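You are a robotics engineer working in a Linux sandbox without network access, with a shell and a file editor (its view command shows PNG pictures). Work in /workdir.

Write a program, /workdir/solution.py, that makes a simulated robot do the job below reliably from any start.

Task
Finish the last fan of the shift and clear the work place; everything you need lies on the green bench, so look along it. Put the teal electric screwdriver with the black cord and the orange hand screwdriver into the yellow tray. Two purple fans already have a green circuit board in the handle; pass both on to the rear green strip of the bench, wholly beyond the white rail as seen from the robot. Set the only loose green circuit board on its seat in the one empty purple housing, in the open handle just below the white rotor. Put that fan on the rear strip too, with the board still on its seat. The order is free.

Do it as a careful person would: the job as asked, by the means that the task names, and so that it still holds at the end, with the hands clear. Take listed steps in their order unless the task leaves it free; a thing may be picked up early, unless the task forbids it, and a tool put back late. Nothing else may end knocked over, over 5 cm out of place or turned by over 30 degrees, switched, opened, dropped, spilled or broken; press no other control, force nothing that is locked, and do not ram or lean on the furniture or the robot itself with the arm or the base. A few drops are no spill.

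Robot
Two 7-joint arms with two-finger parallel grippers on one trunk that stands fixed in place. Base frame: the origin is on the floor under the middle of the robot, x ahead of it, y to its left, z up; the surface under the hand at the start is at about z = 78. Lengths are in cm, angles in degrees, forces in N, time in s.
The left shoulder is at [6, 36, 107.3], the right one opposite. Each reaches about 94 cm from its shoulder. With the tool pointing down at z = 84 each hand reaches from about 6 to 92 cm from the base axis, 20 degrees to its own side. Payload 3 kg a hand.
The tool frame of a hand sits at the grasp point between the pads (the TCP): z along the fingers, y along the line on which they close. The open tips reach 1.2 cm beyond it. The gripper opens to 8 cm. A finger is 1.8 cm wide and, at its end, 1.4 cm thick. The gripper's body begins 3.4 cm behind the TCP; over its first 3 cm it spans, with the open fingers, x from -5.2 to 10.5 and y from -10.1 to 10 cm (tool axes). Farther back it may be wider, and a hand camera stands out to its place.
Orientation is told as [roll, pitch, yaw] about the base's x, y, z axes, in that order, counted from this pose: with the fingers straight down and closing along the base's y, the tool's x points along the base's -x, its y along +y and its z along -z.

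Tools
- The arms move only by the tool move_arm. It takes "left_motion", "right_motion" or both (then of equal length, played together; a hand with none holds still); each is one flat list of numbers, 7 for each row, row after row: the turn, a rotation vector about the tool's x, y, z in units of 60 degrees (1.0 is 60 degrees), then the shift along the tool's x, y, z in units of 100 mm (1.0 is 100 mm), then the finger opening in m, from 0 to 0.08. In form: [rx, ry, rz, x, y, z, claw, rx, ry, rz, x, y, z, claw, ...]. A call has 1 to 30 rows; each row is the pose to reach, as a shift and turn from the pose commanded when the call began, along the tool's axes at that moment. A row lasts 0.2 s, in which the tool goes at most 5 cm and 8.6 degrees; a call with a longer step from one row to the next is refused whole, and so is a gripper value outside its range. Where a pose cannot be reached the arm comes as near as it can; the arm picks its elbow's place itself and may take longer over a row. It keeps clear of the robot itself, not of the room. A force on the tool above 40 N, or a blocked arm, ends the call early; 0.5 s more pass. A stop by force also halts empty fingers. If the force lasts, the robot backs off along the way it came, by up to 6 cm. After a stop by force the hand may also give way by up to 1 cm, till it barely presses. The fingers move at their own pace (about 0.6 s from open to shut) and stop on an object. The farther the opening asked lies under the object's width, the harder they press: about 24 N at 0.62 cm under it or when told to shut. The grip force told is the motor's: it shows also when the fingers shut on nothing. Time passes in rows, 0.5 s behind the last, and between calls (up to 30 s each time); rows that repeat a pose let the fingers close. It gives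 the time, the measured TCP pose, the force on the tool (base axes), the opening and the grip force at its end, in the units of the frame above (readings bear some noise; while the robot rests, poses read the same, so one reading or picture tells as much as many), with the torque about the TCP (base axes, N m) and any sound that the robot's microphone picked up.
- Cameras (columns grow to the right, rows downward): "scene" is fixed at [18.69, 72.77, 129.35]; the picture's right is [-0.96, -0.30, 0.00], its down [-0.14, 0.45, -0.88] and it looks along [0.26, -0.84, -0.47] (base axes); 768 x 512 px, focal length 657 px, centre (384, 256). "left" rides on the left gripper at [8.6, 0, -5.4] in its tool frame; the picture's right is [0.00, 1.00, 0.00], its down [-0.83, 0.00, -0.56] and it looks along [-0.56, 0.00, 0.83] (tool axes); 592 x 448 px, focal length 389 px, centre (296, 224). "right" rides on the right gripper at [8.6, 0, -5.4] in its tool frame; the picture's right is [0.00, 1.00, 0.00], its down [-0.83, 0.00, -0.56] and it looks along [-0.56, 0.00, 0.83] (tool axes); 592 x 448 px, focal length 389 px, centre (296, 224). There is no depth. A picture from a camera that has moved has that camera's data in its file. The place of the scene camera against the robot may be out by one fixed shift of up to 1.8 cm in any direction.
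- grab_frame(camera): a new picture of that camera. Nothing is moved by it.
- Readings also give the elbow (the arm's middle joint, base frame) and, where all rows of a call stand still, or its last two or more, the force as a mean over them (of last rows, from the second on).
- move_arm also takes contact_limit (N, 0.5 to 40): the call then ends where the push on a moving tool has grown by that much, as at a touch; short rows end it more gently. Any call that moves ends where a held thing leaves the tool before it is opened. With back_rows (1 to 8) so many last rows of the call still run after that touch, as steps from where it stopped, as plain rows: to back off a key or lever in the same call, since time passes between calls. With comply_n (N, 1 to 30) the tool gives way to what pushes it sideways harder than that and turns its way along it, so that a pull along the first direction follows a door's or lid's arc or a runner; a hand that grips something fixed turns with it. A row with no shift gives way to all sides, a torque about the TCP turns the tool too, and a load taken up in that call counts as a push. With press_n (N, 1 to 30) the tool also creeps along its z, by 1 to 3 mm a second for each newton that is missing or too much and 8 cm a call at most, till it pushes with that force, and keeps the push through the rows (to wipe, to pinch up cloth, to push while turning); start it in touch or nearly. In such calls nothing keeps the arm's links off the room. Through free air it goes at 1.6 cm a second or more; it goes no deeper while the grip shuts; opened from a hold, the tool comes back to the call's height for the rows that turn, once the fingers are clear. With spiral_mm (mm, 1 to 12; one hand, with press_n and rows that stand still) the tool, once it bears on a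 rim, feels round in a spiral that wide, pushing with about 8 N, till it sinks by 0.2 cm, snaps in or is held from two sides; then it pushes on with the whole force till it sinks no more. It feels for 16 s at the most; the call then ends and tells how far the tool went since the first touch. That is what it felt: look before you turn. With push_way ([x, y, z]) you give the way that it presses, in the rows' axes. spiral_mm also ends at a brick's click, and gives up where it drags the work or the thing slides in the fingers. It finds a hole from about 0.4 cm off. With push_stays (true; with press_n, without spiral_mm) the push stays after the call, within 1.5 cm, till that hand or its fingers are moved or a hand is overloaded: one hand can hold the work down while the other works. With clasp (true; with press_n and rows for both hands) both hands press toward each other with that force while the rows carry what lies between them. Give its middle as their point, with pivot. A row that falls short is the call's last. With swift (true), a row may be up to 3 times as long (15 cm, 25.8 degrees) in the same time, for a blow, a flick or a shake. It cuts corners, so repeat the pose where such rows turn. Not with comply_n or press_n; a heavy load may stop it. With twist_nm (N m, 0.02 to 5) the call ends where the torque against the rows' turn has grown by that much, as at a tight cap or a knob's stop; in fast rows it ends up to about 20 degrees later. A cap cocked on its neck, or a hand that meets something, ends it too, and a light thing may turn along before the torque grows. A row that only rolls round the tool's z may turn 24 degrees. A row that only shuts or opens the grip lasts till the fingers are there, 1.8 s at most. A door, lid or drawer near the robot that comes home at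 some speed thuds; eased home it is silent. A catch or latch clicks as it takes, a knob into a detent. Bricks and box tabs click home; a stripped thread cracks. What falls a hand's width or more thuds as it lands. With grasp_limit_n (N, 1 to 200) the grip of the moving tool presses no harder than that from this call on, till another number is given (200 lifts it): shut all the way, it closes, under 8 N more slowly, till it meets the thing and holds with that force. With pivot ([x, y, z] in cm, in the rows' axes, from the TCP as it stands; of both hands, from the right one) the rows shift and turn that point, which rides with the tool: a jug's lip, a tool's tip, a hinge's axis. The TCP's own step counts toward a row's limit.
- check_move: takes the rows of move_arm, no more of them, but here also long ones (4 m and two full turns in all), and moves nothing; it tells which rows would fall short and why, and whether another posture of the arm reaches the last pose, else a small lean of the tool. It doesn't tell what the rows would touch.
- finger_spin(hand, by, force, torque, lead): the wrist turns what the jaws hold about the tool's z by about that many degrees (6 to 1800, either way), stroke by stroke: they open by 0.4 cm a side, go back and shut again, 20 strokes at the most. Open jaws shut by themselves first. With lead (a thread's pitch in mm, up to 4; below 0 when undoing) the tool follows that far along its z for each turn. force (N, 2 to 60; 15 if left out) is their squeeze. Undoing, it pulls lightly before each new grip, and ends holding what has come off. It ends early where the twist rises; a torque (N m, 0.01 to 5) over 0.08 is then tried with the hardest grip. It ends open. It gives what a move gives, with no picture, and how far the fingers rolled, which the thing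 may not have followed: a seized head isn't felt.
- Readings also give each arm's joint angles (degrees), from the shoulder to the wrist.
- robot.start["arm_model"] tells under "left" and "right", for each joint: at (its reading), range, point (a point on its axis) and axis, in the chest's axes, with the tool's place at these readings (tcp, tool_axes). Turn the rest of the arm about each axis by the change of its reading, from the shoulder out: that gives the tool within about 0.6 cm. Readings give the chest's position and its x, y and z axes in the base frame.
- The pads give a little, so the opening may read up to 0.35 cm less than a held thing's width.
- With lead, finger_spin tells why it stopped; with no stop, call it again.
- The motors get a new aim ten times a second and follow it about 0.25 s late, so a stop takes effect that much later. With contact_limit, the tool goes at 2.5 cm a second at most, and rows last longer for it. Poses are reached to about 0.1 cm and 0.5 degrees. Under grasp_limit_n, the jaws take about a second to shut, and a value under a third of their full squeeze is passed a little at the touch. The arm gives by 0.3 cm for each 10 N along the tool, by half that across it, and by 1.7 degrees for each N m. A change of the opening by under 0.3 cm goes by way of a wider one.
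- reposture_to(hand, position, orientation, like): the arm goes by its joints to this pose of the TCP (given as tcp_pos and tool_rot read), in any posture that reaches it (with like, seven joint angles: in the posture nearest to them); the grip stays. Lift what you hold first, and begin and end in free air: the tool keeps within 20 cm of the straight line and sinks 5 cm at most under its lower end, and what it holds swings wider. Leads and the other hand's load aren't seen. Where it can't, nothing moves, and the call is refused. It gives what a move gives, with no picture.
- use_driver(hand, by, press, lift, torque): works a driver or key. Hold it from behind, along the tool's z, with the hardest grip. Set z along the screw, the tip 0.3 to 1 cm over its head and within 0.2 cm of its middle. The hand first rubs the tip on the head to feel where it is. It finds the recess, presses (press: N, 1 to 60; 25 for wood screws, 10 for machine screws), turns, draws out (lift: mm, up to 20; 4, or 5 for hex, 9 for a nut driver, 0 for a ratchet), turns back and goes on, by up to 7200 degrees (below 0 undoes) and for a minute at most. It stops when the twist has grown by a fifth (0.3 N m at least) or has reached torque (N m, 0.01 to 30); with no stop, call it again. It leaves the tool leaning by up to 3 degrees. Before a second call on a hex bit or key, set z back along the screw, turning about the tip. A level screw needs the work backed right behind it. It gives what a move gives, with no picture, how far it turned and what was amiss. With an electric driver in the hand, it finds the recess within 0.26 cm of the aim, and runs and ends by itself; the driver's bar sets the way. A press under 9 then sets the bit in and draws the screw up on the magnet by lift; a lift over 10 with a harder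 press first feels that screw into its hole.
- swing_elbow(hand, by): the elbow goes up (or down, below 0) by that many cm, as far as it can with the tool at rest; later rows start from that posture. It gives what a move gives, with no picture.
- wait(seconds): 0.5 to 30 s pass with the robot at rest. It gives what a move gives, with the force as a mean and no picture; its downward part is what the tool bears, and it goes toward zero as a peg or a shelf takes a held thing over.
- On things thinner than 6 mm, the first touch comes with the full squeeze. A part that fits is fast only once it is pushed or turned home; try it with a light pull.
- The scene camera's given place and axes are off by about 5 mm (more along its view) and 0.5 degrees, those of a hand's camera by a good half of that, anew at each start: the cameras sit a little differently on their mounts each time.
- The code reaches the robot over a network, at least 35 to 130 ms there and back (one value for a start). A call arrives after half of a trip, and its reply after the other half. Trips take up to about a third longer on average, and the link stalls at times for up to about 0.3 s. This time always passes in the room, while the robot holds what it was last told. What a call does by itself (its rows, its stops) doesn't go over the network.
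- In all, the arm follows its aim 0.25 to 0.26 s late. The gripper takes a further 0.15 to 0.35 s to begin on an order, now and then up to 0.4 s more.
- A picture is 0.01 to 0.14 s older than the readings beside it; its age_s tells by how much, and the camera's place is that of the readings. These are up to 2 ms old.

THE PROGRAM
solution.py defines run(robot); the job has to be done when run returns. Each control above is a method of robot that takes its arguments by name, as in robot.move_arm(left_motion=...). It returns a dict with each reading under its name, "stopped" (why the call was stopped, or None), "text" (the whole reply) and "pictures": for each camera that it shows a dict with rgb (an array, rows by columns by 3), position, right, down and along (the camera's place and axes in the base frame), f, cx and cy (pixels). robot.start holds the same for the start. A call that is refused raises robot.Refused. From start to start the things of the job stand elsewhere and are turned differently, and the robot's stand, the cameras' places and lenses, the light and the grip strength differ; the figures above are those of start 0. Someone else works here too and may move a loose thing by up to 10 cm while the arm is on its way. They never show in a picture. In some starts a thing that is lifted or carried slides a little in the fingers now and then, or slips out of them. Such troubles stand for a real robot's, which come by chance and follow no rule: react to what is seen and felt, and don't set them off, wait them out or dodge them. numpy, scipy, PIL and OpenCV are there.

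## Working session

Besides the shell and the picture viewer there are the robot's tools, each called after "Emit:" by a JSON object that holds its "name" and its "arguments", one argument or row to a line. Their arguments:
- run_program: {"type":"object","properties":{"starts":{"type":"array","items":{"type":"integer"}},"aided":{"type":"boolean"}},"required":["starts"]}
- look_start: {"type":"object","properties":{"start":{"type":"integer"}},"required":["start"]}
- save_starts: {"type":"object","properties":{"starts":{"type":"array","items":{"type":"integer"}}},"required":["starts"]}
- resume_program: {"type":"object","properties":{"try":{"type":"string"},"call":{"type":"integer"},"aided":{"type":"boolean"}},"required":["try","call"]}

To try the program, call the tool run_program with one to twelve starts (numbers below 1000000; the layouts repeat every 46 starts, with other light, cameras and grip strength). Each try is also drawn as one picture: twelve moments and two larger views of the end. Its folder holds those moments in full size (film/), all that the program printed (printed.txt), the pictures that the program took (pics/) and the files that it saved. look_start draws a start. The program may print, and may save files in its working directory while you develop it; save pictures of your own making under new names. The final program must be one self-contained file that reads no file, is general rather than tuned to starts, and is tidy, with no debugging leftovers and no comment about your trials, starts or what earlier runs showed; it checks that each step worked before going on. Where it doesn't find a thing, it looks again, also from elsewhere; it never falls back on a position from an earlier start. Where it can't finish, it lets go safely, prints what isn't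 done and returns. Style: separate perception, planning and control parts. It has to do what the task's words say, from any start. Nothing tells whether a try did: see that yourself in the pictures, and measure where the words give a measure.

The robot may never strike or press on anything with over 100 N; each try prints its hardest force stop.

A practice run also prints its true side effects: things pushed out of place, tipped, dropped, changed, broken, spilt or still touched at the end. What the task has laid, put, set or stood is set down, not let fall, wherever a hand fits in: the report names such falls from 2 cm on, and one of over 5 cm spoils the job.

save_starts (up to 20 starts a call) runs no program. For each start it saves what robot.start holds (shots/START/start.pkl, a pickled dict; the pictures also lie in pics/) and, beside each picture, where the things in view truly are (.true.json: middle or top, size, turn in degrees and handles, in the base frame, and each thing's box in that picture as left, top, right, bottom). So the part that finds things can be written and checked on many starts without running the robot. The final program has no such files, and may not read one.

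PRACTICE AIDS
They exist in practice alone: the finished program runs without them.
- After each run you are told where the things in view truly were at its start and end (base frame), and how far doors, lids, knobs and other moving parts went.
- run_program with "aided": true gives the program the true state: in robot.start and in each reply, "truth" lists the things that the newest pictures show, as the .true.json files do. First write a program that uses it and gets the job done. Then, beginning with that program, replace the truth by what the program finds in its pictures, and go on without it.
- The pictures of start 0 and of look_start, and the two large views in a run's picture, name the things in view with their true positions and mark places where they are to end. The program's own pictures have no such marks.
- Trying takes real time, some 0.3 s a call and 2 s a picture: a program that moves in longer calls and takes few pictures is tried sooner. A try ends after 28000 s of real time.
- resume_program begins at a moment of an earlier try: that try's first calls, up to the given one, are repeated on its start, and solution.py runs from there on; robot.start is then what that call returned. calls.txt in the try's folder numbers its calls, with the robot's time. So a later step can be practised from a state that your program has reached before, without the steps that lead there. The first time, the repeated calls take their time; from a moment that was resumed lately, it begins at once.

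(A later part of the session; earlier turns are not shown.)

```bash
cd /workdir; cat runs/055_start87/log.txt | cut -c1-200 | tail -n +121 | grep -v board_on_fan | head -70; echo; echo ======79;  cat runs/055_start79/log.txt | cut -c1-200 | awk '/board onto its seat/{f=1} f' | head -90
```

```text
1030    confirm v101 circuit board fit0.49(58.54 5.48 79.24|75.0 12.0 0.0) moved 2.6
1034    confirm v103 circuit board fit0.52(58.11 5.40 78.44|79.4 12.0 0.0) moved 0.3
1056    confirm v110 circuit board None moved -1.0
1060    STOP right (55.00 -64.11 90.12|-97.1 18.6 7.4) F 4 stopped in row 9 (right hand): the force on the tool passed its limit at 56 N (the readings are from after the
1060    TROUBLE Touched stopped in row 9 (right hand): the force on the tool passed its limit at 56 N (the readings are from after the stop); the commanded pose is  (55.00 -64.11 90.12|-97.1 18.6 7.4)
1060    release at (55.00 -64.11 90.12|-97.1 18.6 7.4) w 7.67 F 3.6
1067    confirm v111 fan fit0.83(58.25 4.13 78.00|57.9 0.0 0.0) moved 0.0
1087    unwind right (57.20 4.67 102.00|217.9 9.2 0.0) [-19, 56, 67, 106, -65, 55, -143]
1092    fit_tilted_board [v114 v115 v116] (58.21 5.46 82.04|75.8 0.6 -9.8) => fit0.96(58.24 5.43 81.86|75.9 0.6 -10.0)
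1092    seated False (1.02 1.42 0.82|18.0 0.6 -10.0)
1101    confirm v117 fan fit0.81(58.21 4.09 78.00|57.9 0.0 0.0) moved 0.1
1119    confirm v121 circuit board None moved -1.0
1123    confirm v123 circuit board None moved -1.0
1150    confirm v130 circuit board None moved -1.0
1175 > pursue  last fan onto the rear strip 
1175 > pursue  hand screwdriver into the tray 
1183    confirm v139 yellow tray fit0.51(51.28 -43.37 78.00|-2.8 0.0 0.0) moved 0.5
1186    confirm v140 hand screwdriver fit0.83(56.88 -40.27 78.00|-77.0 0.0 0.0) moved 0.2
1186 > pursue  electric screwdriver into the tray 
1188    confirm v141 yellow tray fit0.49(51.34 -43.15 78.00|-2.8 0.0 0.0) moved 0.2
1191    confirm v142 electric screwdriver fit0.52(50.31 -45.37 78.00|112.6 0.0 0.0) moved 0.1
1191 > pursue  first finished fan onto the rear strip 
1198    confirm v143 fan fit0.97(81.95 32.02 78.00|-90.5 0.0 0.0) moved 0.0
1198 > pursue  second finished fan onto the rear strip 
1201    confirm v144 fan fit0.96(81.27 17.71 78.00|-90.7 0.0 0.0) moved 0.0
1201 > pursue  board onto its seat 
1204    confirm v145 fan fit0.81(58.20 4.10 78.00|57.9 0.0 0.0) moved 0.0
1243    confirm v155 circuit board None moved -1.0
1247    STOP right (54.93 -64.35 90.01|-94.0 18.8 7.2) F 6 stopped in row 9 (right hand): the force on the tool passed its limit at 46 N (the readings are from after the
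1247    TROUBLE Touched stopped in row 9 (right hand): the force on the tool passed its limit at 46 N (the readings are from after the stop); the commanded pose is  (54.93 -64.35 90.01|-94.0 18.8 7.2)
1247    release at (54.93 -64.35 90.01|-94.0 18.8 7.2) w 7.73 F 5.5
1255    confirm v156 fan fit0.81(58.24 4.15 78.00|57.9 0.0 0.0) moved 0.1
1280    fit_tilted_board [v159 v160 v161] (58.23 5.47 82.03|75.8 0.4 -9.6) => fit0.95(58.31 5.43 81.92|75.9 0.6 -9.9)
1280    seated False (1.02 1.42 0.82|18.0 0.6 -9.9)
1288    confirm v162 fan fit0.81(58.23 4.09 78.00|58.0 0.0 0.0) moved 0.1
1309    confirm v166 circuit board fit0.45(58.14 5.44 79.24|75.4 12.0 0.0) moved 2.7
1311    unwind left (57.32 1.48 108.62|-104.1 34.2 0.0) [33, 23, 14, 88, -34, 91, -52]
1316    confirm v168 circuit board None moved -1.0
1332    unwind right (62.00 -25.00 112.00|0.0 0.0 0.0) [-52, 7, 66, 107, -6, 70, 16]
1349    confirm v175 circuit board None moved -1.0
1354    confirm v176 circuit board None moved -1.0
1358    STOP right (54.50 -64.58 90.03|-91.9 17.5 7.3) F 2 stopped in row 9 (right hand): the force on the tool passed its limit at 58 N (the readings are from after the
1358    TROUBLE Touched stopped in row 9 (right hand): the force on the tool passed its limit at 58 N (the readings are from after the stop); the commanded pose is  (54.50 -64.58 90.03|-91.9 17.5 7.3)
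1358    release at (54.50 -64.58 90.03|-91.9 17.5 7.3) w 7.97 F 2.1
1366    confirm v177 fan fit0.83(58.25 4.16 78.00|57.9 0.0 0.0) moved 0.1
1388    fit_tilted_board [v180 v181 v182] (58.22 5.49 82.07|75.9 0.4 -10.0) => fit0.96(58.26 5.45 81.86|75.9 0.6 -10.1)
1388    seated False (1.02 1.42 0.83|18.0 0.6 -10.1)
1395    confirm v183 fan fit0.81(58.21 4.11 78.00|57.9 0.0 0.0) moved 0.1
1413    fit_tilted_board [v185 v186 v187] (58.21 5.52 82.01|75.8 1.3 -10.0) => fit0.96(58.29 5.45 82.00|75.9 0.7 -10.0)
1413    seated False (1.02 1.42 0.82|17.9 0.7 -10.0)
1413 > seat_board  left False
1415    still v188 0.94 (0.00 0.03 0.01|-0.2 0.0 0.0)
1427  ! seat_board Trouble the fingers met 0.0 cm instead of 0.9 cm
1427    TROUBLE Trouble the fingers met 0.0 cm instead of 0.9 cm (58.36 4.14 83.64|-103.3 5.1 9.8) [38, 29, -6, 119, -12, 25, -60]
1427    release at (58.36 4.14 83.64|-103.3 5.1 9.8) w 0.01 F 1.0
1434    confirm v189 fan fit0.82(58.25 4.18 78.00|59.4 0.0 0.0) moved 0.1
1442    fit_tilted_board [v189 v190 v191] (58.39 5.49 81.88|75.1 -0.1 -3.7) => fit0.95(58.39 5.44 81.84|75.0 0.3 -3.4)
1442    seated False (1.04 1.30 0.67|15.6 0.3 -3.4)
1442 > seat_board  left False
1445    still v192 0.93 (0.01 0.02 0.00|-0.1 0.0 0.0)
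1462    carry n 6 z 85.9..85.9 mid [58.0, 3.0, 86.0] w 0.92
1476  ! seat_board Unseen the held board or the fan under it is not where it should be
1476    TROUBLE Unseen the held board or the fan under it is not where it should be (58.68 2.17 86.28|-121.6 -23.9 -7.8) [16, 35, 13, 101, 19, 56, -108]
1476    carry n 6 z 88.1..88.1 mid [59.0, 3.0, 88.0] w 0.92
1485    release at (58.67 3.85 83.25|-104.8 5.5 3.7) w 0.92 F 3.2
1489    release at (58.40 3.80 86.12|-104.8 5.5 3.7) w 1.3 F 0.7
1494    confirm v194 fan fit0.86(58.00 5.28 78.00|65.7 0.0 0.0) moved 1.2
1504    fit_tilted_board [v194 v195 v196] (58.74 6.35 82.02|74.5 16.4 2.8) => fit0.96(58.75 6.32 82.02|74.6 17.3 3.0)
1504    seated False (1.10 0.52 0.88|8.9 17.3 3.0)
1504 > seat_board  left False

======79
 298 > pursue  board onto its seat 
 302    confirm v17 fan fit0.98(49.17 7.41 78.00|-91.3 0.0 0.0) moved 0.0
 303    board_on_fan v17 fan(49.17 7.41 78.00|-91.3 0.0 0.0) => None
 308    confirm v18 circuit board fit0.99(58.38 15.90 78.44|-89.8 12.0 0.0) moved 0.0
 310 > bring  fan(49.17 7.41 78.00|-91.3 0.0 0.0) right g(0.00 -4.60 3.00|-90.0 -0.0 0.0) -> (58.17 1.41 78.00|-91.3 -0.0 0.0)
 318    still v19 0.87 (-0.01 0.00 0.00|0.2 -0.0 0.0)
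 328    carry n 7 z 83.2..83.2 mid [49.0, 4.0, 83.0] w 4.21
 341    release at (53.69 1.77 81.32|178.9 0.0 -0.2) w 4.21 F 0.6
 351    confirm v20 fan fit0.91(58.22 1.66 78.00|-91.5 0.0 0.0) moved 0.3
 352    board_on_fan v20 fan(58.22 1.66 78.00|-91.5 0.0 0.0) => None
 358    confirm v21 circuit board fit0.99(58.36 15.90 78.44|-89.9 12.0 0.0) moved 0.0
 373    mount_from_fan [v22 v23 v24 ..4] (58.22 1.66 78.00|-91.5 0.0 0.0) => fit0.95(58.21 1.69 78.00|-91.6 0.0 0.0)
 376    confirm v26 circuit board fit0.99(58.40 15.90 78.44|-89.7 12.0 0.0) moved 0.0
 384    fit_tilted_board [v26 v27 v28] (58.40 15.90 78.44|-89.7 12.0 0.0) => fit0.94(58.39 15.91 78.41|-89.7 13.0 -0.2)
 384 > seat_board  right False
 387    still v29 0.95 (-0.01 0.01 -0.00|-0.0 0.0 0.0)
 399    carry n 9 z 81.1..85.9 mid [58.0, 10.0, 86.0] w 0.92
 414    sight v30 corner (0.13 -2.01 5.54|-1.2 27.2 7.7) hold (-1.16 -0.60 1.59|-179.6 4.0 0.1) fan (-0.02 -0.00 0.01|0.4 -0.0 0.0) F 0.2
 418    sight v31 corner (0.19 -2.04 3.74|0.2 29.2 8.0) hold (-1.17 -0.59 1.58|-180.0 3.7 -0.2) fan (0.02 0.02 0.02|0.2 -0.0 0.0) F 0.5
 436    sight v32 corner (1.38 -2.10 3.11|-1.4 19.1 8.6) hold (-1.15 -0.58 1.58|-179.6 3.4 0.3) fan (0.11 0.01 -0.01|0.8 -0.0 0.0) F 0.5
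 436    lead_crosses v32  => False
 457    sight v33 corner (1.02 -2.69 3.29|-6.4 14.4 6.6) hold (-1.05 -0.60 1.58|179.8 -1.1 -0.1) fan (0.22 0.54 -0.02|6.2 -0.0 0.0) F 0.4
 465    sight v34 corner (1.40 -2.16 3.08|-2.6 18.0 9.4) hold (-1.00 -0.58 1.58|-179.9 -2.6 1.1) fan (0.07 -0.01 0.03|2.1 -0.0 0.0) F 0.7
 465    lead_crosses v34  => True
 500    sight v35 corner (1.59 -2.07 3.89|-2.3 -5.3 -0.5) hold (-1.09 -0.57 1.53|-179.9 -2.9 0.8) fan (0.31 -0.06 0.03|2.2 -0.0 0.0) F 0.7
 509    sight v36 corner (1.91 -2.15 3.72|-0.3 -0.0 -4.5) hold (-1.20 -0.69 1.43|-179.6 -2.7 -3.5) fan (0.00 0.02 -0.01|0.1 -0.0 0.0) F 0.6
 530    sight v39 corner (1.93 -2.11 3.59|0.2 -0.3 -0.3) hold (-1.24 -0.67 1.39|-179.5 -3.0 -3.9) fan (-0.05 -0.04 -0.00|-0.5 -0.0 0.0) F 1.0
 539    sight v40 corner (1.54 -2.09 3.14|-2.6 3.0 10.0) hold (-1.06 -0.59 1.54|-179.3 -2.9 1.0) fan (0.01 0.15 -0.10|1.8 -0.0 0.0) F 0.6
 578    sight v46 corner (1.92 -2.17 3.62|2.5 0.0 -3.8) hold (-1.17 -0.66 1.45|-180.0 -2.7 -2.8) fan (0.19 0.13 0.11|-1.6 -0.0 0.0) F 1.7
 578    seated False (0.08 -0.06 0.46|2.5 0.0 -3.8)
 586    sight v47 corner (1.64 -2.27 3.33|-1.1 2.4 1.0) hold (-1.11 -0.61 1.50|179.9 -1.7 -0.3) fan (0.08 0.18 -0.11|1.1 -0.0 0.0) F 2.5
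 586    seated False (-0.11 -0.06 0.36|-1.1 2.4 1.0)
 596    sight v48 corner (1.69 -2.20 3.35|0.9 2.9 -0.3) hold (-1.15 -0.59 1.45|179.5 -1.2 0.5) fan (0.28 0.20 0.00|-0.4 -0.0 0.0) F 5.6
 596    seated False (-0.10 -0.05 0.35|0.9 2.9 -0.3)
 596    release at (57.80 1.37 82.87|101.3 -3.4 -0.4) w 0.92 F 5.6
 607    confirm v49 fan fit0.94(59.55 0.61 78.00|-80.2 0.0 0.0) moved 0.1
 608    board_on_fan v49 fan(59.55 0.61 78.00|-80.2 0.0 0.0) => (58.77 0.49 81.46|-78.0 5.5 -0.1)
 616    fit_tilted_board [v49 v50 v51] (58.77 0.49 81.46|-78.0 5.5 -0.1) => fit0.78(58.77 0.47 81.35|-78.0 5.9 0.6)
 616    seated False (-0.19 -0.03 0.19|2.1 5.9 0.6)
 616    lead_crosses v49  => True
 616 > seat_board  right True
 618    still v52 0.86 (0.02 0.01 0.00|-0.1 -0.0 0.0)
 638    sight v53 corner (1.84 -2.26 3.49|0.1 0.4 -1.5) hold (-1.19 -0.65 1.59|179.8 0.6 -1.7) fan (0.11 -0.06 0.06|0.0 -0.0 0.0) F 0.5
 681    sight v54 corner (0.75 -1.99 3.49|-18.0 3.8 0.5) hold (-1.24 -0.62 1.52|-179.9 9.5 -1.4) fan (0.30 -0.49 -0.05|17.8 -0.0 0.0) F 1.9
 700    sight v55 corner (2.14 -0.81 3.83|-0.2 -4.7 2.8) hold (-1.22 -0.55 1.46|-179.9 4.5 1.6) fan (-0.32 -1.29 0.05|0.2 -0.0 0.0) F 3.7
 719    sight v56 corner (2.69 -0.05 3.72|17.9 -3.8 3.0) hold (-1.19 -0.50 1.47|-179.5 5.6 4.3) fan (-0.83 -1.17 0.01|-18.0 -0.0 0.0) F 5.0
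 737    sight v57 corner (2.56 -0.04 3.66|18.8 -2.2 -0.6) hold (-1.14 -0.53 1.58|-179.8 8.6 3.8) fan (-0.70 -1.27 -0.00|-18.5 -0.0 0.0) F 3.4
 757    sight v58 corner (2.66 0.02 3.73|19.8 -3.4 1.2) hold (-1.22 -0.52 1.54|-179.1 9.9 4.7) fan (-0.64 -1.12 0.03|-20.7 -0.0 0.0) F 0.3
 777    sight v59 corner (2.63 -0.38 4.01|10.7 -7.2 0.6) hold (-1.21 -0.49 1.53|-178.7 7.5 5.2) fan (-0.65 -1.25 -0.02|-10.8 -0.0 0.0) F 4.8
 858    release at (52.92 3.90 83.33|51.5 7.4 5.4) w 0.94 F 2.3
 893    fit_leaning_fan [v68] (54.30 3.60 78.00|185.0 0.0 0.0) => fit0.79(54.23 3.68 78.01|-175.6 0.6 -0.0)
 911    fit_leaning_fan [v68] (54.20 3.68 78.00|184.4 0.0 0.0) => fit0.79(54.23 3.68 78.01|-175.6 0.5 0.0)
 911    confirm v68 fan fit0.79(54.20 3.68 78.00|184.4 0.0 0.0) moved 1.6
 911    board_on_fan v68 fan(54.20 3.68 78.00|184.4 0.0 0.0) => None
 927    confirm v69 circuit board None moved -1.0
 932    confirm v71 circuit board fit0.27(52.38 2.83 78.44|187.5 12.0 0.0) moved 0.3
 936    confirm v72 circuit board None moved -1.0
 974 > pursue  last fan onto the rear strip 
 974 > pursue  hand screwdriver into the tray 
 977    confirm v87 yellow tray fit0.52(57.37 -37.96 78.00|-6.8 0.0 0.0) moved 1.0
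 980    confirm v88 hand screwdriver fit0.75(42.10 22.07 78.00|43.1 0.0 0.0) moved 0.2
 980 > bring  hand screwdriver(42.10 22.07 78.00|43.1 0.0 0.0) right g(-4.30 0.00 1.90|180.0 -0.0 0.0) -> (62.85 -35.89 78.30|-81.4 -0.0 0.0)
 985    still v89 0.51 (-0.08 -0.02 0.00|-0.3 -0.0 0.0)
 992    carry n 44 z 82.1..84.7 mid [68.0, 1.0, 82.0] w 3.19
1016    release at (62.20 -31.31 80.44|98.6 0.1 0.0) w 3.19 F 1.5
1021    confirm v90 yellow tray fit0.50(57.33 -37.67 78.00|173.3 0.0 0.0) moved 0.3
1023    confirm v91 hand screwdriver fit0.77(62.87 -35.42 78.00|-81.8 0.0 0.0) moved 0.6
1023 > pursue  electric screwdriver into the tray 
1025    confirm v92 yellow tray fit0.50(57.29 -37.96 78.00|173.3 0.0 0.0) moved 0.3
1028    confirm v93 electric screwdriver fit0.61(34.73 -21.07 78.00|97.2 0.0 0.0) moved 0.4
1028 > bring  electric screwdriver(34.73 -21.07 78.00|97.2 0.0 0.0) right g(-0.55 0.00 1.90|0.0 12.0 0.0) -> (55.96 -39.91 78.30|109.3 -0.0 0.0)
1031    still v94 0.39 (0.08 0.03 0.00|0.0 -0.0 0.0)
1040    carry n 16 z 82.1..84.5 mid [46.0, -32.0, 84.0] w 5.0
1065    STOP right (56.01 -40.20 80.82|109.4 11.8 -0.1) F 3 stopped in row 2 (right hand): the force on the tool changed by as much as was asked; the commanded pose now l
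1065    release at (56.01 -40.20 80.82|109.4 11.8 -0.1) w 5.0 F 2.6
1070    confirm v95 yellow tray fit0.50(57.34 -37.67 78.00|173.2 0.0 0.0) moved 0.3
1075    confirm v96 electric screwdriver fit0.50(55.94 -39.61 78.00|108.8 0.0 0.0) moved 0.4
1076 > pursue  first finished fan onto the rear strip 
1082    confirm v97 fan fit0.98(86.41 36.16 78.00|-89.3 0.0 0.0) moved 0.0
1082 > pursue  second finished fan onto the rear strip 
1084    confirm v98 fan fit0.96(86.59 24.12 78.00|-89.0 0.0 0.0) moved 0.0
1084 > pursue  board onto its seat 
1087    confirm v99 fan fit0.86(54.21 3.65 78.00|184.4 0.0 0.0) moved 0.0
1088    board_on_fan v99 fan(54.21 3.65 78.00|184.4 0.0 0.0) => (52.70 2.69 81.88|-137.9 -2.1 6.0)
1095    fit_tilted_board [v99 v100 v101] (52.70 2.69 81.88|-137.9 -2.1 6.0) => fit0.91(52.70 2.71 81.82|-137.8 -2.0 7.5)
1095    seated False (1.41 1.62 0.67|37.8 -2.0 7.5)
1103    confirm v102 fan fit0.83(54.19 3.66 78.00|184.4 0.0 0.0) moved 0.0
1104    board_on_fan v102 fan(54.19 3.66 78.00|184.4 0.0 0.0) => (52.69 2.71 82.01|-137.8 -1.8 5.6)
1110    fit_tilted_board [v102 v103 v104] (52.69 2.71 82.01|-137.8 -1.8 5.6) => fit0.90(52.69 2.70 81.87|-137.8 -1.9 7.7)
1110    seated False (1.41 1.62 0.69|37.8 -1.9 7.7)
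```

```bash
cd /workdir; cat src/e_control.py; cat src/d2_plan.py
```

```text
# ----------------------------------------------------------------------------------------------
# Control
# ----------------------------------------------------------------------------------------------

class Trouble(Exception):
    """A step did not go as planned."""


class Slipped(Trouble):
    """The held thing left the fingers."""


class Touched(Trouble):
    """The hand met something."""


class FellShort(Trouble):
    """The arm's posture kept it from a pose."""


class Arm:
    """Moves one hand, and keeps track of where it was told to be (aim) and where it is (tool)."""
    ROWS_A_CALL = 20
    TOUCH = 5.0
    FREE_Z = BENCH_Z + 24.0

    def __init__(self, robot, side):
        self.robot, self.side = robot, side
        self.kinematics = Kinematics(robot.start, side)
        self.mount, self.mount_support = np.zeros(6), 0.0
        self.opening, self.held_width = WIDE_OPEN, 0.0
        self.discrepancies = []
        self.read(robot.start)
        self.aim = self.tool

    def read(self, reply):
        roll, pitch, yaw = reply[f"{self.side}_tool_rot"]
        self.tool = pose(*reply[f"{self.side}_tcp_pos"], yaw, pitch, roll)
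        self.width = reply[f"{self.side}_gripper_width"]
        self.force = float(np.linalg.norm(reply[f"{self.side}_wrist_force"]))
        self.joints = np.array(reply[f"{self.side}_joint angles"], float)
        return reply

    def order(self, control, **arguments):
        try:
            return self.read(control(**arguments))["stopped"] or ""
        except self.robot.Refused as refusal:
            raise Trouble(f"a move was refused: {refusal}") from refusal

    def picture(self):
        """A new view; until the camera is well calibrated, its sight of the open fingers serves for that too."""
        picture = self.robot.grab_frame(camera=self.side)["pictures"][self.side]
        tool = self.tool_at(picture)
        if self.mount_support < 0.92 and self.width > WIDE_OPEN - 0.05:
            mount, support = mount_from_fingers(picture, tool)
            if support > self.mount_support:
                self.mount[:], self.mount_support = mount, support
        return View(picture, tool, self.width, self.mount)

    def tool_at(self, picture):
        """Halfway between the last reading and what the picture tells, once their steady difference is taken out."""
        self.discrepancies.append(picture["position"] - self.tool.pos - self.tool.tool_axes @ CAMERA_OFFSET)
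        return self.tool.shifted((self.discrepancies[-1] - np.median(self.discrepancies, axis=0)) / 2.0)

    def play(self, poses, **limits):
        """Run through poses that lie one row apart."""
        for first in range(0, len(poses), self.ROWS_A_CALL):
            part, axes, rows = poses[first:first + self.ROWS_A_CALL], self.aim.tool_axes, []
            for tool in part:
                turn = Rotation.from_matrix(axes.T @ tool.tool_axes).as_rotvec(degrees=True)
                rows += [*(turn / 60.0), *((tool.pos - self.aim.pos) @ axes / 10.0), self.opening / 100.0]
            stopped = self.order(self.robot.move_arm, **{f"{self.side}_motion": [float(v) for v in rows]}, **limits)
            arrived = not stopped and distance(self.tool, part[-1]) < 1.0 and turn_between(self.tool, part[-1]) < 5.0
            self.aim = part[-1] if arrived else self.tool
            if "left the tool" in stopped or self.width < 0.5 * self.held_width - 0.05:
                self.held_width = 0.0
                raise Slipped("the held thing left the fingers")
            if stopped:
                raise Touched(stopped)
            if not arrived:
                raise FellShort(f"the {self.side} arm fell short")

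    def move(self, *goals, step=4.0, turn=7.5, **limits):
        """Go through the goals in straight lines."""
        poses = [self.aim]
        for goal in goals:
            poses += straight(poses[-1], goal, step, turn)
        self.play(poses[1:], **limits)

    def swing(self, goal, step=4.0, turn=7.5):
        """Rise over all things, swing over to above the goal, and sink to it."""
        start, end = (tool.at_height(max(tool.pos[2], TRAVEL_Z)) for tool in (self.aim, goal))
        self.play(straight(self.aim, start, step, turn) + self.kinematics.swing(start, end, step, turn)
                  + straight(end, goal, step, turn))

    def travel(self, goal):
        """Bring the empty hand to a pose, with the arm in about the posture that the plans count on."""
        with suppress(FellShort):
            self.swing(goal)
            if not self.kinematics.is_wound(self.joints, goal):
                return
        with suppress(Trouble):
            self.unwind(goal.at_height(max(goal.pos[2], self.FREE_Z)))
        self.swing(goal)

    def unwind(self, goal):
        """Rise into free air and go to a pose by the joints, in the posture that the plans count on."""
        joints = self.kinematics.inverse(goal)
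        if joints is not None:
            with suppress(FellShort):
                self.move(self.aim.at_height(max(self.aim.pos[2], self.FREE_Z)))
            self.order(self.robot.reposture_to, hand=self.side, position=goal.pos.tolist(),
                       orientation=[float(goal.roll), float(goal.pitch), float(goal.yaw)], like=joints.tolist())
            self.aim = self.tool

    def settle(self, goal, within=0.06, tries=3):
        """Take out what is left between the measured pose and the goal."""
        for _ in range(tries):
            if distance(self.tool, goal) < within and turn_between(self.tool, goal) < 10.0 * within:
                return
            if self.force > self.TOUCH:
                raise Touched("the hand bears on something")
            turned = goal.rot @ self.tool.rot.T @ self.aim.rot
            self.play([Pose.of(self.aim.pos + goal.pos - self.tool.pos, turned)] * 2)

    def fingers(self, opening, force=200):
        """Open or shut the fingers and wait till they stand."""
        self.opening = opening
        for _ in range(4):
            before = self.width
            self.play([self.aim] * 4, grasp_limit_n=force)
            if min(abs(self.width - opening), abs(self.width - before)) < 0.1:
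                return

    def take(self, tool, grip):
        """Sink from above onto a grip and shut the fingers."""
        self.move(tool.backed(0.45), contact_limit=self.TOUCH)
        self.settle(tool.backed(0.45))
        self.move(tool, step=0.15)
        self.settle(tool)
        for _ in range(3):
            with suppress(Slipped):  # while the fingers are still closing, only their width tells what they hold
                self.fingers(0.0, grip.force)
                break
        if not 0.72 * grip.width < self.width < min(1.28 * grip.width, grip.width + 0.45):
            raise Trouble(f"the fingers met {self.width:.1f} cm instead of {grip.width:.1f} cm")
        self.held_width = self.width

    def carry(self, path):
        """Lift the load and take it along a path, gently enough to stop should it sag and catch on something."""
        self.move(path[0], step=1.0, turn=4.5)
        self.move(*path[1:], step=2.0, turn=4.5, contact_limit=2.0 * self.TOUCH)

    def set_down(self, tool, leeway):
        """Sink till the held thing rests, let go and rise clear of it; it may rest leeway cm higher than planned."""
        with suppress(Touched):
            self.move(tool, contact_limit=self.TOUCH)
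        if self.tool.pos[2] - tool.pos[2] > leeway:
            raise Touched("the held thing met something on its way down")
        self.release()

    def release(self):
        """Let go, opening only a little from a small thing, and rise clear."""
        self.held_width = 0.0
        if self.opening == 0.0:
            self.fingers(min(WIDE_OPEN, self.width + (RELEASE if self.width > 2.0 else 0.4)))
        self.move(self.aim.backed(3.0), step=0.5)


def lift_needed(underside, tool, obstacles, beside, above):
    """How far the tool must rise till each point is that far beside or above every obstacle."""
    points = tool.world(underside[:, :3])
    over = gaps(points, obstacles) - underside[:, 3:] < beside
    return float(np.max((obstacles[:, 3] + above - points[:, 2:])[over], initial=0.0))


def board_by_corner(x, y, z, pitch, roll):
    """The board's pose in the fan's frame, told by its lower corner beside the USB socket."""
    return pose(x, y, z, 0.0, pitch, roll) @ pose(-1.61, 1.42, 0.1)


def way(*steps):
    return [board_by_corner(*step) for step in steps]


# Two leads arch over the seat. The board dives between them, slides under one, and sidesteps the other.
WAY_IN = way((0.2, -2.0, 5.5, 30, 8), (0.2, -2.0, 3.8, 30, 8))
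OVER_FAN = replace(WAY_IN[0], pitch=0.0, roll=0.0)
UNDER_LEAD = way((0.2, -2.0, 3.3, 30, 8), (0.75, -2.0, 3.13, 25, 8), (1.5, -2.05, 3.12, 20, 8))
PAST_LEAD = way((1.45, -2.1, 3.45, 18, 0), (1.45, -2.6, 3.5, 17, 0), (1.5, -2.6, 3.78, 12, 0), (2.15, -2.6, 3.78, 11, 0),
                (2.15, -2.6, 3.78, -4, 0))
OVER_WALL, OVER_SEAT = way((1.83, -2.12, 3.78, -5, 0), (1.83, -2.12, 3.55, 0, 0))
# From over the seat, its corner dips between the ribs and feels for one of them; then it is laid flat.
DIPPED, *WAY_DOWN = way((1.83, -2.08, 3.12, 3, 8), (1.86, -2.29, 3.12, 3, 8), (1.86, -2.28, 3.13, 2, 0), (1.83, -2.18, 3.13, 2, 0))


def grip_in_housing(board):
    """The socket grip for a board given in its fan's frame, squared up so that the fingers fit between the wall and the ribs."""
    skew = np.clip([-board.yaw, -board.pitch - 2.0, -board.roll / 2.0], [-8.0, -6.0, -4.0], [8.0, 9.0, 4.0])
    tips = pose(-1.1 + np.clip(0.35 - board.pos[0], 0.0, 0.18), -0.64, 0.28, *skew)
    return replace(SOCKET_GRIPS[0], pose=tips @ pose(0, 0, TIP_LENGTH, 180.0), opening=1.35)


@dataclass(frozen=True)
class Transfer:
    side: str
    grip: Grip
    goal: Pose


class Planner:
    """Chooses hands, grips, places and paths."""
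    RAIL_MARGIN = 3.0
    LEAST_WRIST_BEND = 6.0

    def __init__(self, reaches, bench):
        self.reaches, self.bench = reaches, bench
        self.failures = Counter()
        self.missed = {side: [] for side in reaches}

    def note_failure(self, thing, side, grip):
        """Count a grip that failed; a pose at which it keeps failing is not tried again."""
        self.failures[thing, side, grip] += 1
        if self.failures[thing, side, grip] % 3 == 0:
            self.missed[side].append(thing.pose @ grip.pose)

    def forget_failures(self, thing):
        self.failures = Counter({key: count for key, count in self.failures.items() if key[0] is not thing})

    def can_stand(self, side, tool, gap, obstacles, slack=0.0):
        return (lift_needed(hand_underside(gap), tool, obstacles, 0.3, 0.3) == 0.0
                and all(distance(tool, missed) > 4.0 or turn_between(tool, missed) > 25.0 for missed in self.missed[side])
                and self.reaches[side].slack(tool, tool.at_height(max(tool.pos[2], TRAVEL_Z))) > slack)

    def viewpoint(self, sides, target, span, yaw, slant):
        """The hand and pose that come nearest to the view asked for."""
        obstacles = self.bench.obstacles()
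        for more_slant, slack in ((0.0, 8.0), (0.0, 0.0), (15.0, 0.0), (30.0, 0.0)):
            for side in sides:
                for turn in (0, 20, -20, 40, -40, 60, -60, 90, -90, 120, -120, 150, -150, 180):
                    tool = viewpoint(target, span, yaw + turn, slant + more_slant)
                    if self.can_stand(side, tool.raised(-1.0), WIDE_OPEN, obstacles, slack):
                        return side, tool
        return None, None

    def holds(self, thing, grips, slack=0.0):
        """The hands and grips that can take a thing from where it lies, be that on the open fan."""
        obstacles = self.bench.obstacles(thing, self.bench.open_fan if self.bench.is_on_fan(thing) else None)
        if thing in self.bench.drivers:  # round these the fingers reach as low as the rail's top, which they need only just clear
            obstacles = np.vstack([obstacles, Thing(RAIL, self.bench.rail.raised(-0.25)).discs])
        return [(side, grip) for side in self.reaches for grip in grips
                if self.can_stand(side, thing.pose @ grip.pose, grip.opening, obstacles, slack)]

    def carry_path(self, side, thing, grip, start, end, bow=0.0, slack=-3.0):
        """Tool poses from above start to above end, bowed to one side, each no higher than it has to be; None if out of reach."""
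        reach = self.reaches[side]
        start, end = reach.unwound(replace(start, pitch=end.pitch, roll=end.roll)), reach.unwound(end)
        count = int(max(np.hypot(distance(start, end), np.pi * bow) / 1.9, abs(end.yaw - start.yaw) / 4.0)) + 2
        low, aside = min(start.pos[2], end.pos[2]), np.cross(UP, end.pos - start.pos)
        bows = np.outer(np.sin(np.linspace(0.0, np.pi, count)), aside * bow / max(np.linalg.norm(aside), 1e-6))
        path = [pose(*values).shifted(shift).at_height(low) for values, shift in zip(np.linspace(start.values, end.values, count), bows)]
        load = np.c_[grip.pose.local(thing.model.underside[:, :3]), thing.model.underside[:, 3]]
        underside = np.vstack([hand_underside(grip.width), load])
        whole_bench = [0.0, 0.0, np.inf, BENCH_Z + thing.model.carry_height - 0.6]
        obstacles = np.vstack([self.bench.obstacles(thing), whole_bench])
        lifts = ndimage.maximum_filter1d([lift_needed(underside, tool, obstacles, 0.6, 0.6) for tool in path], 5)
        path = [tool.raised(lift) for tool, lift in zip(path, lifts)]
        return path if reach.slack(*path[::4]) > slack else None

    def safest_path(self, side, thing, grip, start, end):
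        """The carry path that passes over other things least, and stays well on the bench; None if out of reach."""
        def risk(path):
            centres = np.array([(tool @ grip.pose.inverse()).pos for tool in path])
            room = self.bench.room(centres)
            near_edge = np.sum(room < min(room[0], room[-1], 8.0) - 1.0)
            lifted = np.sum(centres[:, 2] > BENCH_Z + thing.model.rest.pos[2] + thing.model.carry_height + 0.7)
            return 0.15 * len(path) + lifted + 2.0 * near_edge

        paths = [self.carry_path(side, thing, grip, start, end, bow, 3.0 if bow else -8.0)
                 for bow in (0.0, -6.0, 6.0, -12.0, 12.0, -19.0, 19.0)]
        return min(filter(None, paths), key=risk, default=None)

    def transfer(self, thing, grips, goals, is_useful=lambda goal: True, slack=0.0):
        """The shortest, lowest way to bring a thing to a useful goal; None if there is none."""
        def effort(goal):
            return 0.1 * distance(start, goal) + 0.02 * abs(wrap(goal.yaw - start.yaw))

        def toil(side, grip, goal):
            path = self.carry_path(side, thing, grip, start @ grip.pose, goal @ grip.pose)
            if path is None:
                return np.inf
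            lift = np.array([tool.pos[2] for tool in path]) - (goal @ grip.pose).pos[2]
            return (lift.max() + lift.mean() + 0.02 * abs(path[-1].yaw - path[0].yaw)
                    + grip.pose.pos[2] + 5.0 * self.failures[thing, side, grip])

        start, obstacles = thing.pose, self.bench.obstacles(thing)
        holds = [(side, grip) for side, grip in self.holds(thing, grips, slack) if self.failures[thing, side, grip] < 2]
        best, least = None, np.inf
        for goal in sorted(goals, key=effort) if holds else ():
            if effort(goal) + 2.0 * thing.model.carry_height + grips[0].pose.pos[2] > least:
                break
            fitting = [(side, grip) for side, grip in holds if self.can_stand(side, goal @ grip.pose, grip.opening, obstacles, slack)]
            if fitting and (best or is_useful(goal)):
                costs = {hold: effort(goal) + toil(*hold, goal) for hold in fitting}
                if min(costs.values()) < least and is_useful(goal):
                    best, least = Transfer(*min(costs, key=costs.get), goal), min(costs.values())
        return best

    def relocation(self, thing, serves=lambda: True):
        """A transfer to a bare place at which serves() holds."""
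        @cache
        def is_useful(spot):
            with thing.supposed_at(spot):
                return serves()

        spots = self.work_spots(thing)
        return next(filter(None, (self.transfer(thing, grips, spots, is_useful) for grips in thing.model.grips)), None)

    def vacant(self, thing, spots, margin):
        """Those spots at which the thing keeps a margin from all others."""
        obstacles = self.bench.obstacles(thing)
        return [spot for spot, discs in zip(spots, map(thing.discs_at, spots))
                if (gaps(discs, obstacles) - discs[:, 2:3]).min(initial=np.inf) > margin]

    def bare(self, thing, spots, margin):
        """Those spots at which the thing lies on bare bench, with a margin from all others."""
        return self.vacant(thing, [spot for spot, discs in zip(spots, map(thing.discs_at, spots))
                                   if (self.bench.room(discs) - discs[:, 2]).min() > 0.6 * margin], margin)

    def tray_layouts(self):
        """The layouts in which the cord leads towards the rail; first the one that turns its screwdriver least."""
        tray, electric = self.bench.tray.pose, self.bench.drivers[1].pose
        layouts = [{model: tray.turned(turn) @ spot for model, spot in layout.items()} for layout in TRAY_LAYOUTS for turn in (0, 180)]
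        return sorted((layout for layout in layouts if layout[ELECTRIC].rot[:, 0] @ self.bench.rail.rot[:, 0] < 0.0),
                      key=lambda layout: turn_between(layout[ELECTRIC], electric or tray))

    def tray_spots(self, driver):
        """A screwdriver's place in the tray or, should the other one be in the way, places near it."""
        spots = [layout[driver.model] for layout in self.tray_layouts()]
        nearby = [spot @ pose(x, y, 0.0, turn) for spot in spots for x in (-0.7, 0.0, 0.7) for y in range(-3, 4) for turn in range(-12, 13, 4)]
        return self.vacant(driver, spots, 0.8)[:1] or self.vacant(driver, nearby, 0.3)

    def rear_spots(self, fan):
        spots = [self.bench.rail @ pose(0.0, y, 0.0, yaw) for y in np.arange(-50.0, 50.0, 2.0) for yaw in np.arange(0.0, 360.0, 30.0)]
        spots = [spot.shifted(self.bench.rail.rot[:, 0] * (self.RAIL_MARGIN - self.bench.past_rail(fan.discs_at(spot)).min()))
                 for spot in spots]
        return self.bare(fan, spots, 2.5)

    def work_spots(self, thing):
        """Bare places off the rail."""
        steps = np.arange(-45.0, 45.1, 3.0)
        points = np.array([(x, y) for x in steps for y in steps]) + thing.pose.pos[:2]
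        spots = [pose(x, y, BENCH_Z, thing.pose.yaw + turn) @ thing.model.rest
                 for x, y in points[self.bench.room(points) > 1.0] for turn in (0, 30, -30, 75, -75, 180)]
        return self.bare(thing, [spot for spot in spots if self.bench.off_rail(thing.discs_at(spot)).min() > 2.0], 1.5)

    def delivery(self, thing, goals):
        """A transfer to one of the goals or, if that is too far for the grips at hand, to a place where the best grip serves."""
        best, second, third, *_ = thing.model.grips
        near = [goal for goal in goals if distance(goal, thing.pose) < 8.0]
        return goals and (self.transfer(thing, best, goals) or self.transfer(thing, second, goals) or self.transfer(thing, third, near)
                          or self.relocation(thing, lambda: self.transfer(thing, best, goals, slack=3.0)))

    def seating_sides(self, slack=0.0):
        """The hands that can take the board and seat it in the open fan, as both lie."""
        board, fan, grip = self.bench.board, self.bench.open_fan, SOCKET_GRIPS[0]
        if self.bench.touches_rail(fan.discs[:1]) or fan.pose.tilt > 4.0:
            return []
        obstacles = self.bench.obstacles(board, fan)
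        tools = [fan.pose @ step @ grip.pose for step in (OVER_FAN, WAY_IN[0], UNDER_LEAD[0], PAST_LEAD[-2], DIPPED, WAY_DOWN[-1])]
        return [side for side, _ in self.holds(board, [grip], slack)
                if all(self.can_stand(side, tool, grip.opening, obstacles, slack) for tool in tools)
                and self.reaches[side].wrist_bend(tools[1]) > self.LEAST_WRIST_BEND + 3.0 * slack
                and self.carry_path(side, board, grip, board.pose @ grip.pose, tools[0])]

    def seating_aid(self):
        """The thing to move, and its transfer, so that one hand can then seat the board, or the board be moved."""
        board, fan = self.bench.board, self.bench.open_fan
        on_fan = self.bench.is_on_fan(board) and fan.pose.inverse() @ board.pose

        def move_fan_till(condition):
            def serves():
                with board.supposed_at(fan.pose @ on_fan if on_fan else board.pose):
                    return condition()

            return fan, self.relocation(fan, serves)

        with fan.supposed_at(None):
            board_lies_well = on_fan or self.holds(board, SOCKET_GRIPS[:1], 3.0)
        if board_lies_well:
            return move_fan_till(lambda: self.seating_sides(3.0))
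        if self.holds(board, BOARD.grips[0]):
            return board, self.relocation(board, lambda: self.holds(board, SOCKET_GRIPS[:1], 5.0))
        return move_fan_till(lambda: self.holds(board, BOARD.grips[0], 3.0))
```

```bash
cd /workdir; cat dw.py sh.py; ls runs/055_start87 | head -20; ls runs/055_start87/pics | head -5; ls runs/055_start87/pics | wc -l; cat src/c3_bench.py
```

```text
from dv import *
S=build(*ALL)
globals().update({k:v for k,v in S.__dict__.items() if not k.startswith('__')})
def lv(f):
    d=ld(f); return S.View(d,S.pose(*d['tool']),d['width'],d['mount'].copy())
def lb(f):
    d=ld(f); B=Bench()
    for t,v in zip((*B.large,B.board) if int(f.split('runs/')[1][:3])>41 else (B.tray,*B.fans,*B.drivers,B.screw_box,B.board),d['poses']): t.pose=None if v is None else pose(*v)
    B.rail=pose(*d['rail']); B.top=d['top']; B.free_space=d['free']; B.open_fan=B.fans[d['open']]
    return B,Planner({k:Kinematics(d['start'],k) for k in ('right','left')},B)
from dv import *
import sys
# sh.py cols scale crop(x0,x1,y0,y1|-) files...
cols=int(sys.argv[1]); sc=float(sys.argv[2]); c=[0,592,0,448] if sys.argv[3]=='-' else list(map(int,sys.argv[3].split(',')))
ims=[]
for f in sys.argv[4:]:
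    im=ld(f)['rgb'] if f.endswith('pkl') else cv2.imread(f)[:,:,::-1]
    im=np.ascontiguousarray(im[c[2]:c[3],c[0]:c[1]]); cv2.putText(im,f.split('_start')[-1][:-4],(3,14),0,.5,(255,255,0),1); ims.append(im)
sheet('v/a.png',ims,cols,sc)
b11.pkl
b14.pkl
b67.pkl
b72.pkl
b75.pkl
calls.txt
film
film.png
log.txt
pics
printed.txt
solution.py
v1.pkl
v10.pkl
v100.pkl
v101.pkl
v102.pkl
v103.pkl
v104.pkl
v105.pkl
000_left.json
000_left.png
000_right.json
000_right.png
000_scene.json
804


def refine(model, views, place):
    """A match brought to its edges."""
    fit = max((snap_outline(model.edges, views, [place.raised(level).turned(turn) for turn in (-3, 0, 3)], model.grain)
               for level in model.levels), key=lambda fit: fit.support)
    for start in (place, fit.pose.at_height(BENCH_Z)):
        if model is FAN and fit.support < 0.8:
            leaning = fit_leaning_fan(views, start)
            fit = leaning if leaning.support > fit.support + 0.1 else fit
    return fit


def fit_leaning_fan(views, place):
    """The full pose of a fan that may stand half on the rail."""
    pivot = pose(0.0, -1.0, 3.6)
    places = [(place @ pivot).raised(lift) @ pose(0, 0, 0, *angles) @ pivot.inverse()
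              for lift in (0.0, 0.7, 1.4) for angles in product((-2.5, 0.0, 2.5), (-7, 0, 7), range(-12, 13, 3))]
    return snap_outline(FAN.edges, views, places, 1.3, FREE, tries=8)


def fit_leaning_driver(model, views, place):
    """The full pose of a screwdriver that may lie on the edge of something, from views of both sides."""
    _, place = max((climb(model, views, place.raised(lift).values, ROUND) for lift in (0.0, 1.5, 3.0)), key=lambda match: match[0])
    return snap_outline(model.edges, views, [place], 0.5, ROUND)


def mount_from_fingers(picture, tool):
    """A camera's correction, from where it sees its own open fingers, and the support for it."""
    view = View(picture, tool, WIDE_OPEN, np.zeros(6))
    view.clear = view.mask([])
    fit = fit_outline(finger_edges(WIDE_OPEN), [view], tool @ NEAR_FACE, np.zeros(6), (0.6, 0.4, 0.25, 0.12, 0.07, 0.05), True)
    return view.mount, fit.support


def mount_from_fan(views, fan):
    """Correct the camera that took these views, from all sides of a fan; gives the fan's fit."""
    points = np.vstack([edge.points for edge in FAN_SHELL])[::4]
    pixels = [view.project(snap_outline(FAN_SHELL, [view], [fan], 0.8, LEVEL).pose.world(points)) for view in views]

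    def misses(state):
        world = pose(*state[:2], fan.pos[2], state[2]).world(points)
        return np.r_[np.ravel([view.project(world, state[3:]) for view in views] - np.array(pixels)), 2.0 * state[3:] / MOUNT_LEEWAY]

    state = least_squares(misses, np.r_[fan.pos[:2], fan.yaw, views[0].mount]).x
    views[0].mount[:] = state[3:]
    return fit_outline(FAN_SHELL, views, pose(*state[:2], fan.pos[2], state[2]), FLAT, (0.12, 0.07, 0.05), True)


def find_rail(views):
    places = np.array([(x, 0, BENCH_Z, yaw, 0, 0) for x in np.arange(30.0, 95.0, RAIL.grain) for yaw in np.arange(-10.0, 10.1, 1.0)])
    scores = agreement(RAIL, views, places)
    if scores.max() < RAIL.pass_mark:
        return None
    return fit_outline(RAIL.edges, views, pose(*places[scores.argmax()]), FLAT, (0.8, 0.4)).pose


def emptiness(view, fan):
    """How much more a fan's seat looks bare than covered by a board."""
    return (fit_outline(EMPTY_SEAT, [view], fan, FLAT, (0.1, 0.05)).support
            - snap_outline(BOARD.edges, [view], [fan @ SEAT], 0.3).support)


def fit_tilted_board(views, place):
    """The board's full pose, from views of several sides."""
    starts = [replace(place, pitch=place.pitch + pitch, roll=place.roll + roll)
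              for pitch, roll in ((0, 0), (-12, 0), (12, 0), (-8, 8), (-8, -8))]
    return max((fit_outline(BOARD.edges, views, start, FREE) for start in starts), key=lambda fit: fit.support)


def board_on_fan(view, fan):
    """Where the board lies on a fan, or None."""
    places = [fan.pose @ SEAT]
    for place in search(replace(BOARD, pass_mark=0.0), [view], lambda spots: gaps(spots, fan.discs).min(axis=1) < 0.0,
                        level=fan.pose.pos[2] + 2.9):
        places += [replace(place, pitch=pitch) for pitch in (0.0, 20.0)]
    fit = max((snap_outline(BOARD.edges, [view], [place], 0.4, FREE) for place in places), key=lambda fit: fit.support)
    return fit.pose if fit.support > 0.58 else None


def board_in_hand(view, hold):
    """The hand's true pose in the frame of the board that it holds, or None; hold is what that pose last was."""
    expected = view.tool @ hold.inverse()
    best = fit_outline(HELD_BOARD, [view], expected, FREE, (0.15, 0.1, 0.07, 0.05))
    for pitch, radius, handicap in ((0.0, 0.2, 0.02), *((pitch, 0.5, 0.1) for pitch in (10.0, -10.0, 22.0, -22.0))):
        if best.support < 0.78:
            fit = snap_outline(HELD_BOARD, [view], [expected @ pose(0, 0, 0, pitch=pitch)], radius, FREE)
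            best = fit if fit.support > best.support + handicap else best
    if best.support < 0.57:
        return None
    if not 0.08 < best.pose.local(view.tool.pos)[2] - TIP_LENGTH < 0.53:  # the fingertips are between the plate and the socket's top
        best = fit_outline(HELD_BOARD, [view], expected, NODDING)
    return best.pose.inverse() @ view.tool


def fan_under_hand(view, fan):
    """A fan's pose as seen past the held board, or None; a touch on its handle tips it a little."""
    fits = (snap_outline(FAN_ASLANT, [view], [fan.turned(turn) for turn in np.arange(-most, most + 0.1, 2.5)], radius, LEVEL)
            for most, radius in ((5.0, 0.8), (25.0, 1.5)))
    for level in fits:
        tipped = fit_outline(FAN_ASLANT, [view], level.pose, FREE)
        fit = tipped if tipped.support > level.support + 0.04 else level
        if fit.support > 0.6:
            return fit.pose
    return None


def lead_crosses(view, points):
    return view.sample("red", view.project(points)).max() > 0.5


def is_near(place, goal, within, degrees):
    return distance(place, goal) < within and turn_between(place, goal) < degrees


def is_seated(board, gap=0.14):
    """Whether a board, given in its fan's frame, lies on the seat or at most a gap above it."""
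    off = board.pos - SEAT.pos
    return np.linalg.norm(off[:2]) < 0.25 and off[2] < gap and board.tilt < 4.0 and abs(board.yaw) < 6.0


def is_over_seat(board):
    """Whether a board, given in its fan's frame, lies over the seat, if only on a lead."""
    off = board.pos - SEAT.pos
    return np.linalg.norm(off[:2]) < 0.4 and off[2] < 0.55 and board.tilt < 10.0


def is_socket_end_down(board):
    """Whether the narrow socket's end of a board, given in its fan's frame, lies too low to have a lead under it."""
    return board.world([(-1.5, -1.3, 0.0), (-1.5, 1.3, 0.0)])[:, 2].max() < SEAT.pos[2] + 0.16


@dataclass(eq=False)
class Thing:
    """Something on the bench; its pose is None until it has been seen."""
    model: Model
    pose: Pose = None

    @property
    def discs(self):
        return self.discs_at(self.pose)

    def discs_at(self, place):
        """The discs (x, y, radius, top) that would cover it there."""
        outline = np.array(self.model.outline)
        tops = place.world(outline[:, [0, 1, 3]])
        return np.c_[tops[:, :2], outline[:, 2], tops[:, 2]]

    def middle_at(self, place):
        discs = self.discs_at(place)
        low, high = discs.min(axis=0), discs.max(axis=0)
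        return np.r_[(low[:2] + high[:2]) / 2, 0.4 * place.pos[2] + 0.6 * high[3]]

    @contextmanager
    def supposed_at(self, place):
        actual, self.pose = self.pose, place
        try:
            yield
        finally:
            self.pose = actual

    def still_in(self, view):
        fit = fit_outline(self.model.edges, [view], self.pose)
        return fit.support > 0.6 * self.model.least_support and distance(fit.pose, self.pose) < 0.6


class Bench:
    """What is known of the work place."""
    CELLS = np.stack(np.meshgrid(np.arange(10.0, 110.0), np.arange(-90.0, 90.0), BENCH_Z, indexing="ij"), axis=-1)[:, :, 0]

    def __init__(self):
        self.tray, self.screw_box, self.board = Thing(TRAY), Thing(SCREW_BOX), Thing(BOARD)
        self.drivers, self.fans = [Thing(MANUAL), Thing(ELECTRIC)], [Thing(FAN) for _ in range(3)]
        self.large = [self.tray, self.screw_box, *self.fans, *self.drivers]
        self.rail = self.open_fan = None
        self.green = np.zeros(self.CELLS.shape[:2], bool)
        self.top, self.free_space = np.zeros(self.green.shape), np.zeros(self.green.shape)

    def is_on_fan(self, thing):
        return thing is self.board and thing.pose.pos[2] > BENCH_Z + 2.0

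    def obstacles(self, *but):
        things = [thing for thing in (*self.large, self.board) if thing.pose is not None and thing not in but and not self.is_on_fan(thing)]
        return np.vstack([np.empty((0, 4)), *(thing.discs for thing in things)])

    def map_values(self, chart, points):
        return ndimage.map_coordinates(chart, (points[:, :2] - self.CELLS[0, 0, :2]).T, order=1)

    def room(self, points):
        """How far these points are from the bench's edge and from large things of no known kind."""
        return self.map_values(self.free_space, points)

    def read(self, views):
        """Take what is still unknown from views of the whole bench."""
        self.rail = self.rail or find_rail(views)
        for view in views:
            self.green |= view.shows(self.CELLS) & (view.sample("bench", view.project(self.CELLS)) > 0.5)
        cells = cv2.findNonZero(cv2.medianBlur(self.green.astype(np.uint8), 5))
        if cells is not None:
            cv2.fillConvexPoly(self.top, cv2.convexHull(cells), 1.0)
        for thing in self.large:
            if thing.pose is None:
                thing.pose = next(iter(self.candidates(thing, views)), None)
        if self.rail and self.tray.pose and self.rail.local(self.tray.pose.pos)[0] > 0.0:
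            self.rail = self.rail.turned(180.0)
        covered = gaps(self.CELLS, self.obstacles()).min(axis=-1, initial=np.inf) < 1.5
        self.free_space = ndimage.distance_transform_edt(ndimage.median_filter(self.green | covered, 9))
        if self.board.pose is None:
            self.board.pose = next(iter(self.candidates(self.board, views)), None)

    def matches(self, thing, views, allowed, count, margin=0.0):
        """The likeliest poses of a thing on the bench or, for a screwdriver, on top of something."""
        return (search(thing.model, views, allowed, count, BENCH_Z, margin)
                or (search(thing.model, views, allowed, count, BENCH_Z + 2.0, margin) if thing in self.drivers else []))

    def apart_from_others(self, thing, spots):
        others = self.obstacles(thing, self.board, self.tray if thing in self.drivers else None)
        return gaps(spots, others).min(axis=1, initial=np.inf) > 0.0

    def candidates(self, thing, views):
        """The likeliest poses of a thing, apart from where others lie."""
        def allowed(spots):
            on_bench = self.room(spots) > 1.0 if thing is self.board else self.map_values(self.top, spots) > 0.9
            return on_bench & self.apart_from_others(thing, spots)

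        return self.matches(thing, views, allowed, 3, thing.model.far_margin)

    def fit_near(self, thing, view, guess):
        """A thing's fit in a close look, or None if it does not lie about where it was guessed to; a fan's board is not the loose one."""
        def allowed(spots):
            return (gaps(spots, region).min(axis=1) < 1.0) & (thing is not self.board or self.apart_from_others(thing, spots))

        region = np.vstack([thing.discs_at(guess)[:, :3], np.r_[guess.world(thing.model.anchor.points[0])[:2], 2.0]])
        places = self.matches(thing, [view], allowed, 1)
        fit = refine(thing.model, [view], places[0]) if places else None
        if fit and thing is self.board and self.touches_rail(thing.discs_at(fit.pose)):
            return fit_tilted_board([view], fit.pose)
        return fit

    def may_lean(self, thing, place):
        """Whether a thing that seems to be at this place may lie partly on something else."""
        discs = thing.discs_at(place)
        return (place.pos[2] > BENCH_Z + 1.0 or self.touches_rail(discs)
                or (gaps(discs, self.obstacles(thing)) - discs[:, 2:3]).min(initial=np.inf) < -0.8)

    def past_rail(self, discs):
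        """How far each disc lies beyond the rail, on the rear strip."""
        return self.rail.local(discs[:, :3])[:, 0] - discs[:, 2] - RAIL_HALF_WIDTH

    def off_rail(self, discs):
        """How far each disc lies from the rail, on whichever side."""
        return np.abs(self.rail.local(discs[:, :3])[:, 0]) - discs[:, 2] - RAIL_HALF_WIDTH

    def touches_rail(self, discs):
        return bool(self.off_rail(discs).min() < 0.0)

    def in_tray(self, discs):
        return bool((np.abs(self.tray.pose.local(discs[:, :3])[:, :2]) < TRAY_INSIDE).all())
```

```bash
cd /workdir; R=runs/055_start87; python sh.py 3 1.0 - $R/v22.pkl $R/v27.pkl $R/v28.pkl $R/v29.pkl $R/v31.pkl $R/v37.pkl $R/v38.pkl $R/v41.pkl $R/v44.pkl; cp v/a.png v/b.png; python sh.py 3 1.0 - $R/v47.pkl $R/v81.pkl $R/v94.pkl $R/v95.pkl $R/v96.pkl $R/v88.pkl $R/v89.pkl $R/v90.pkl $R/v110.pkl
```

```text
(no output)
```

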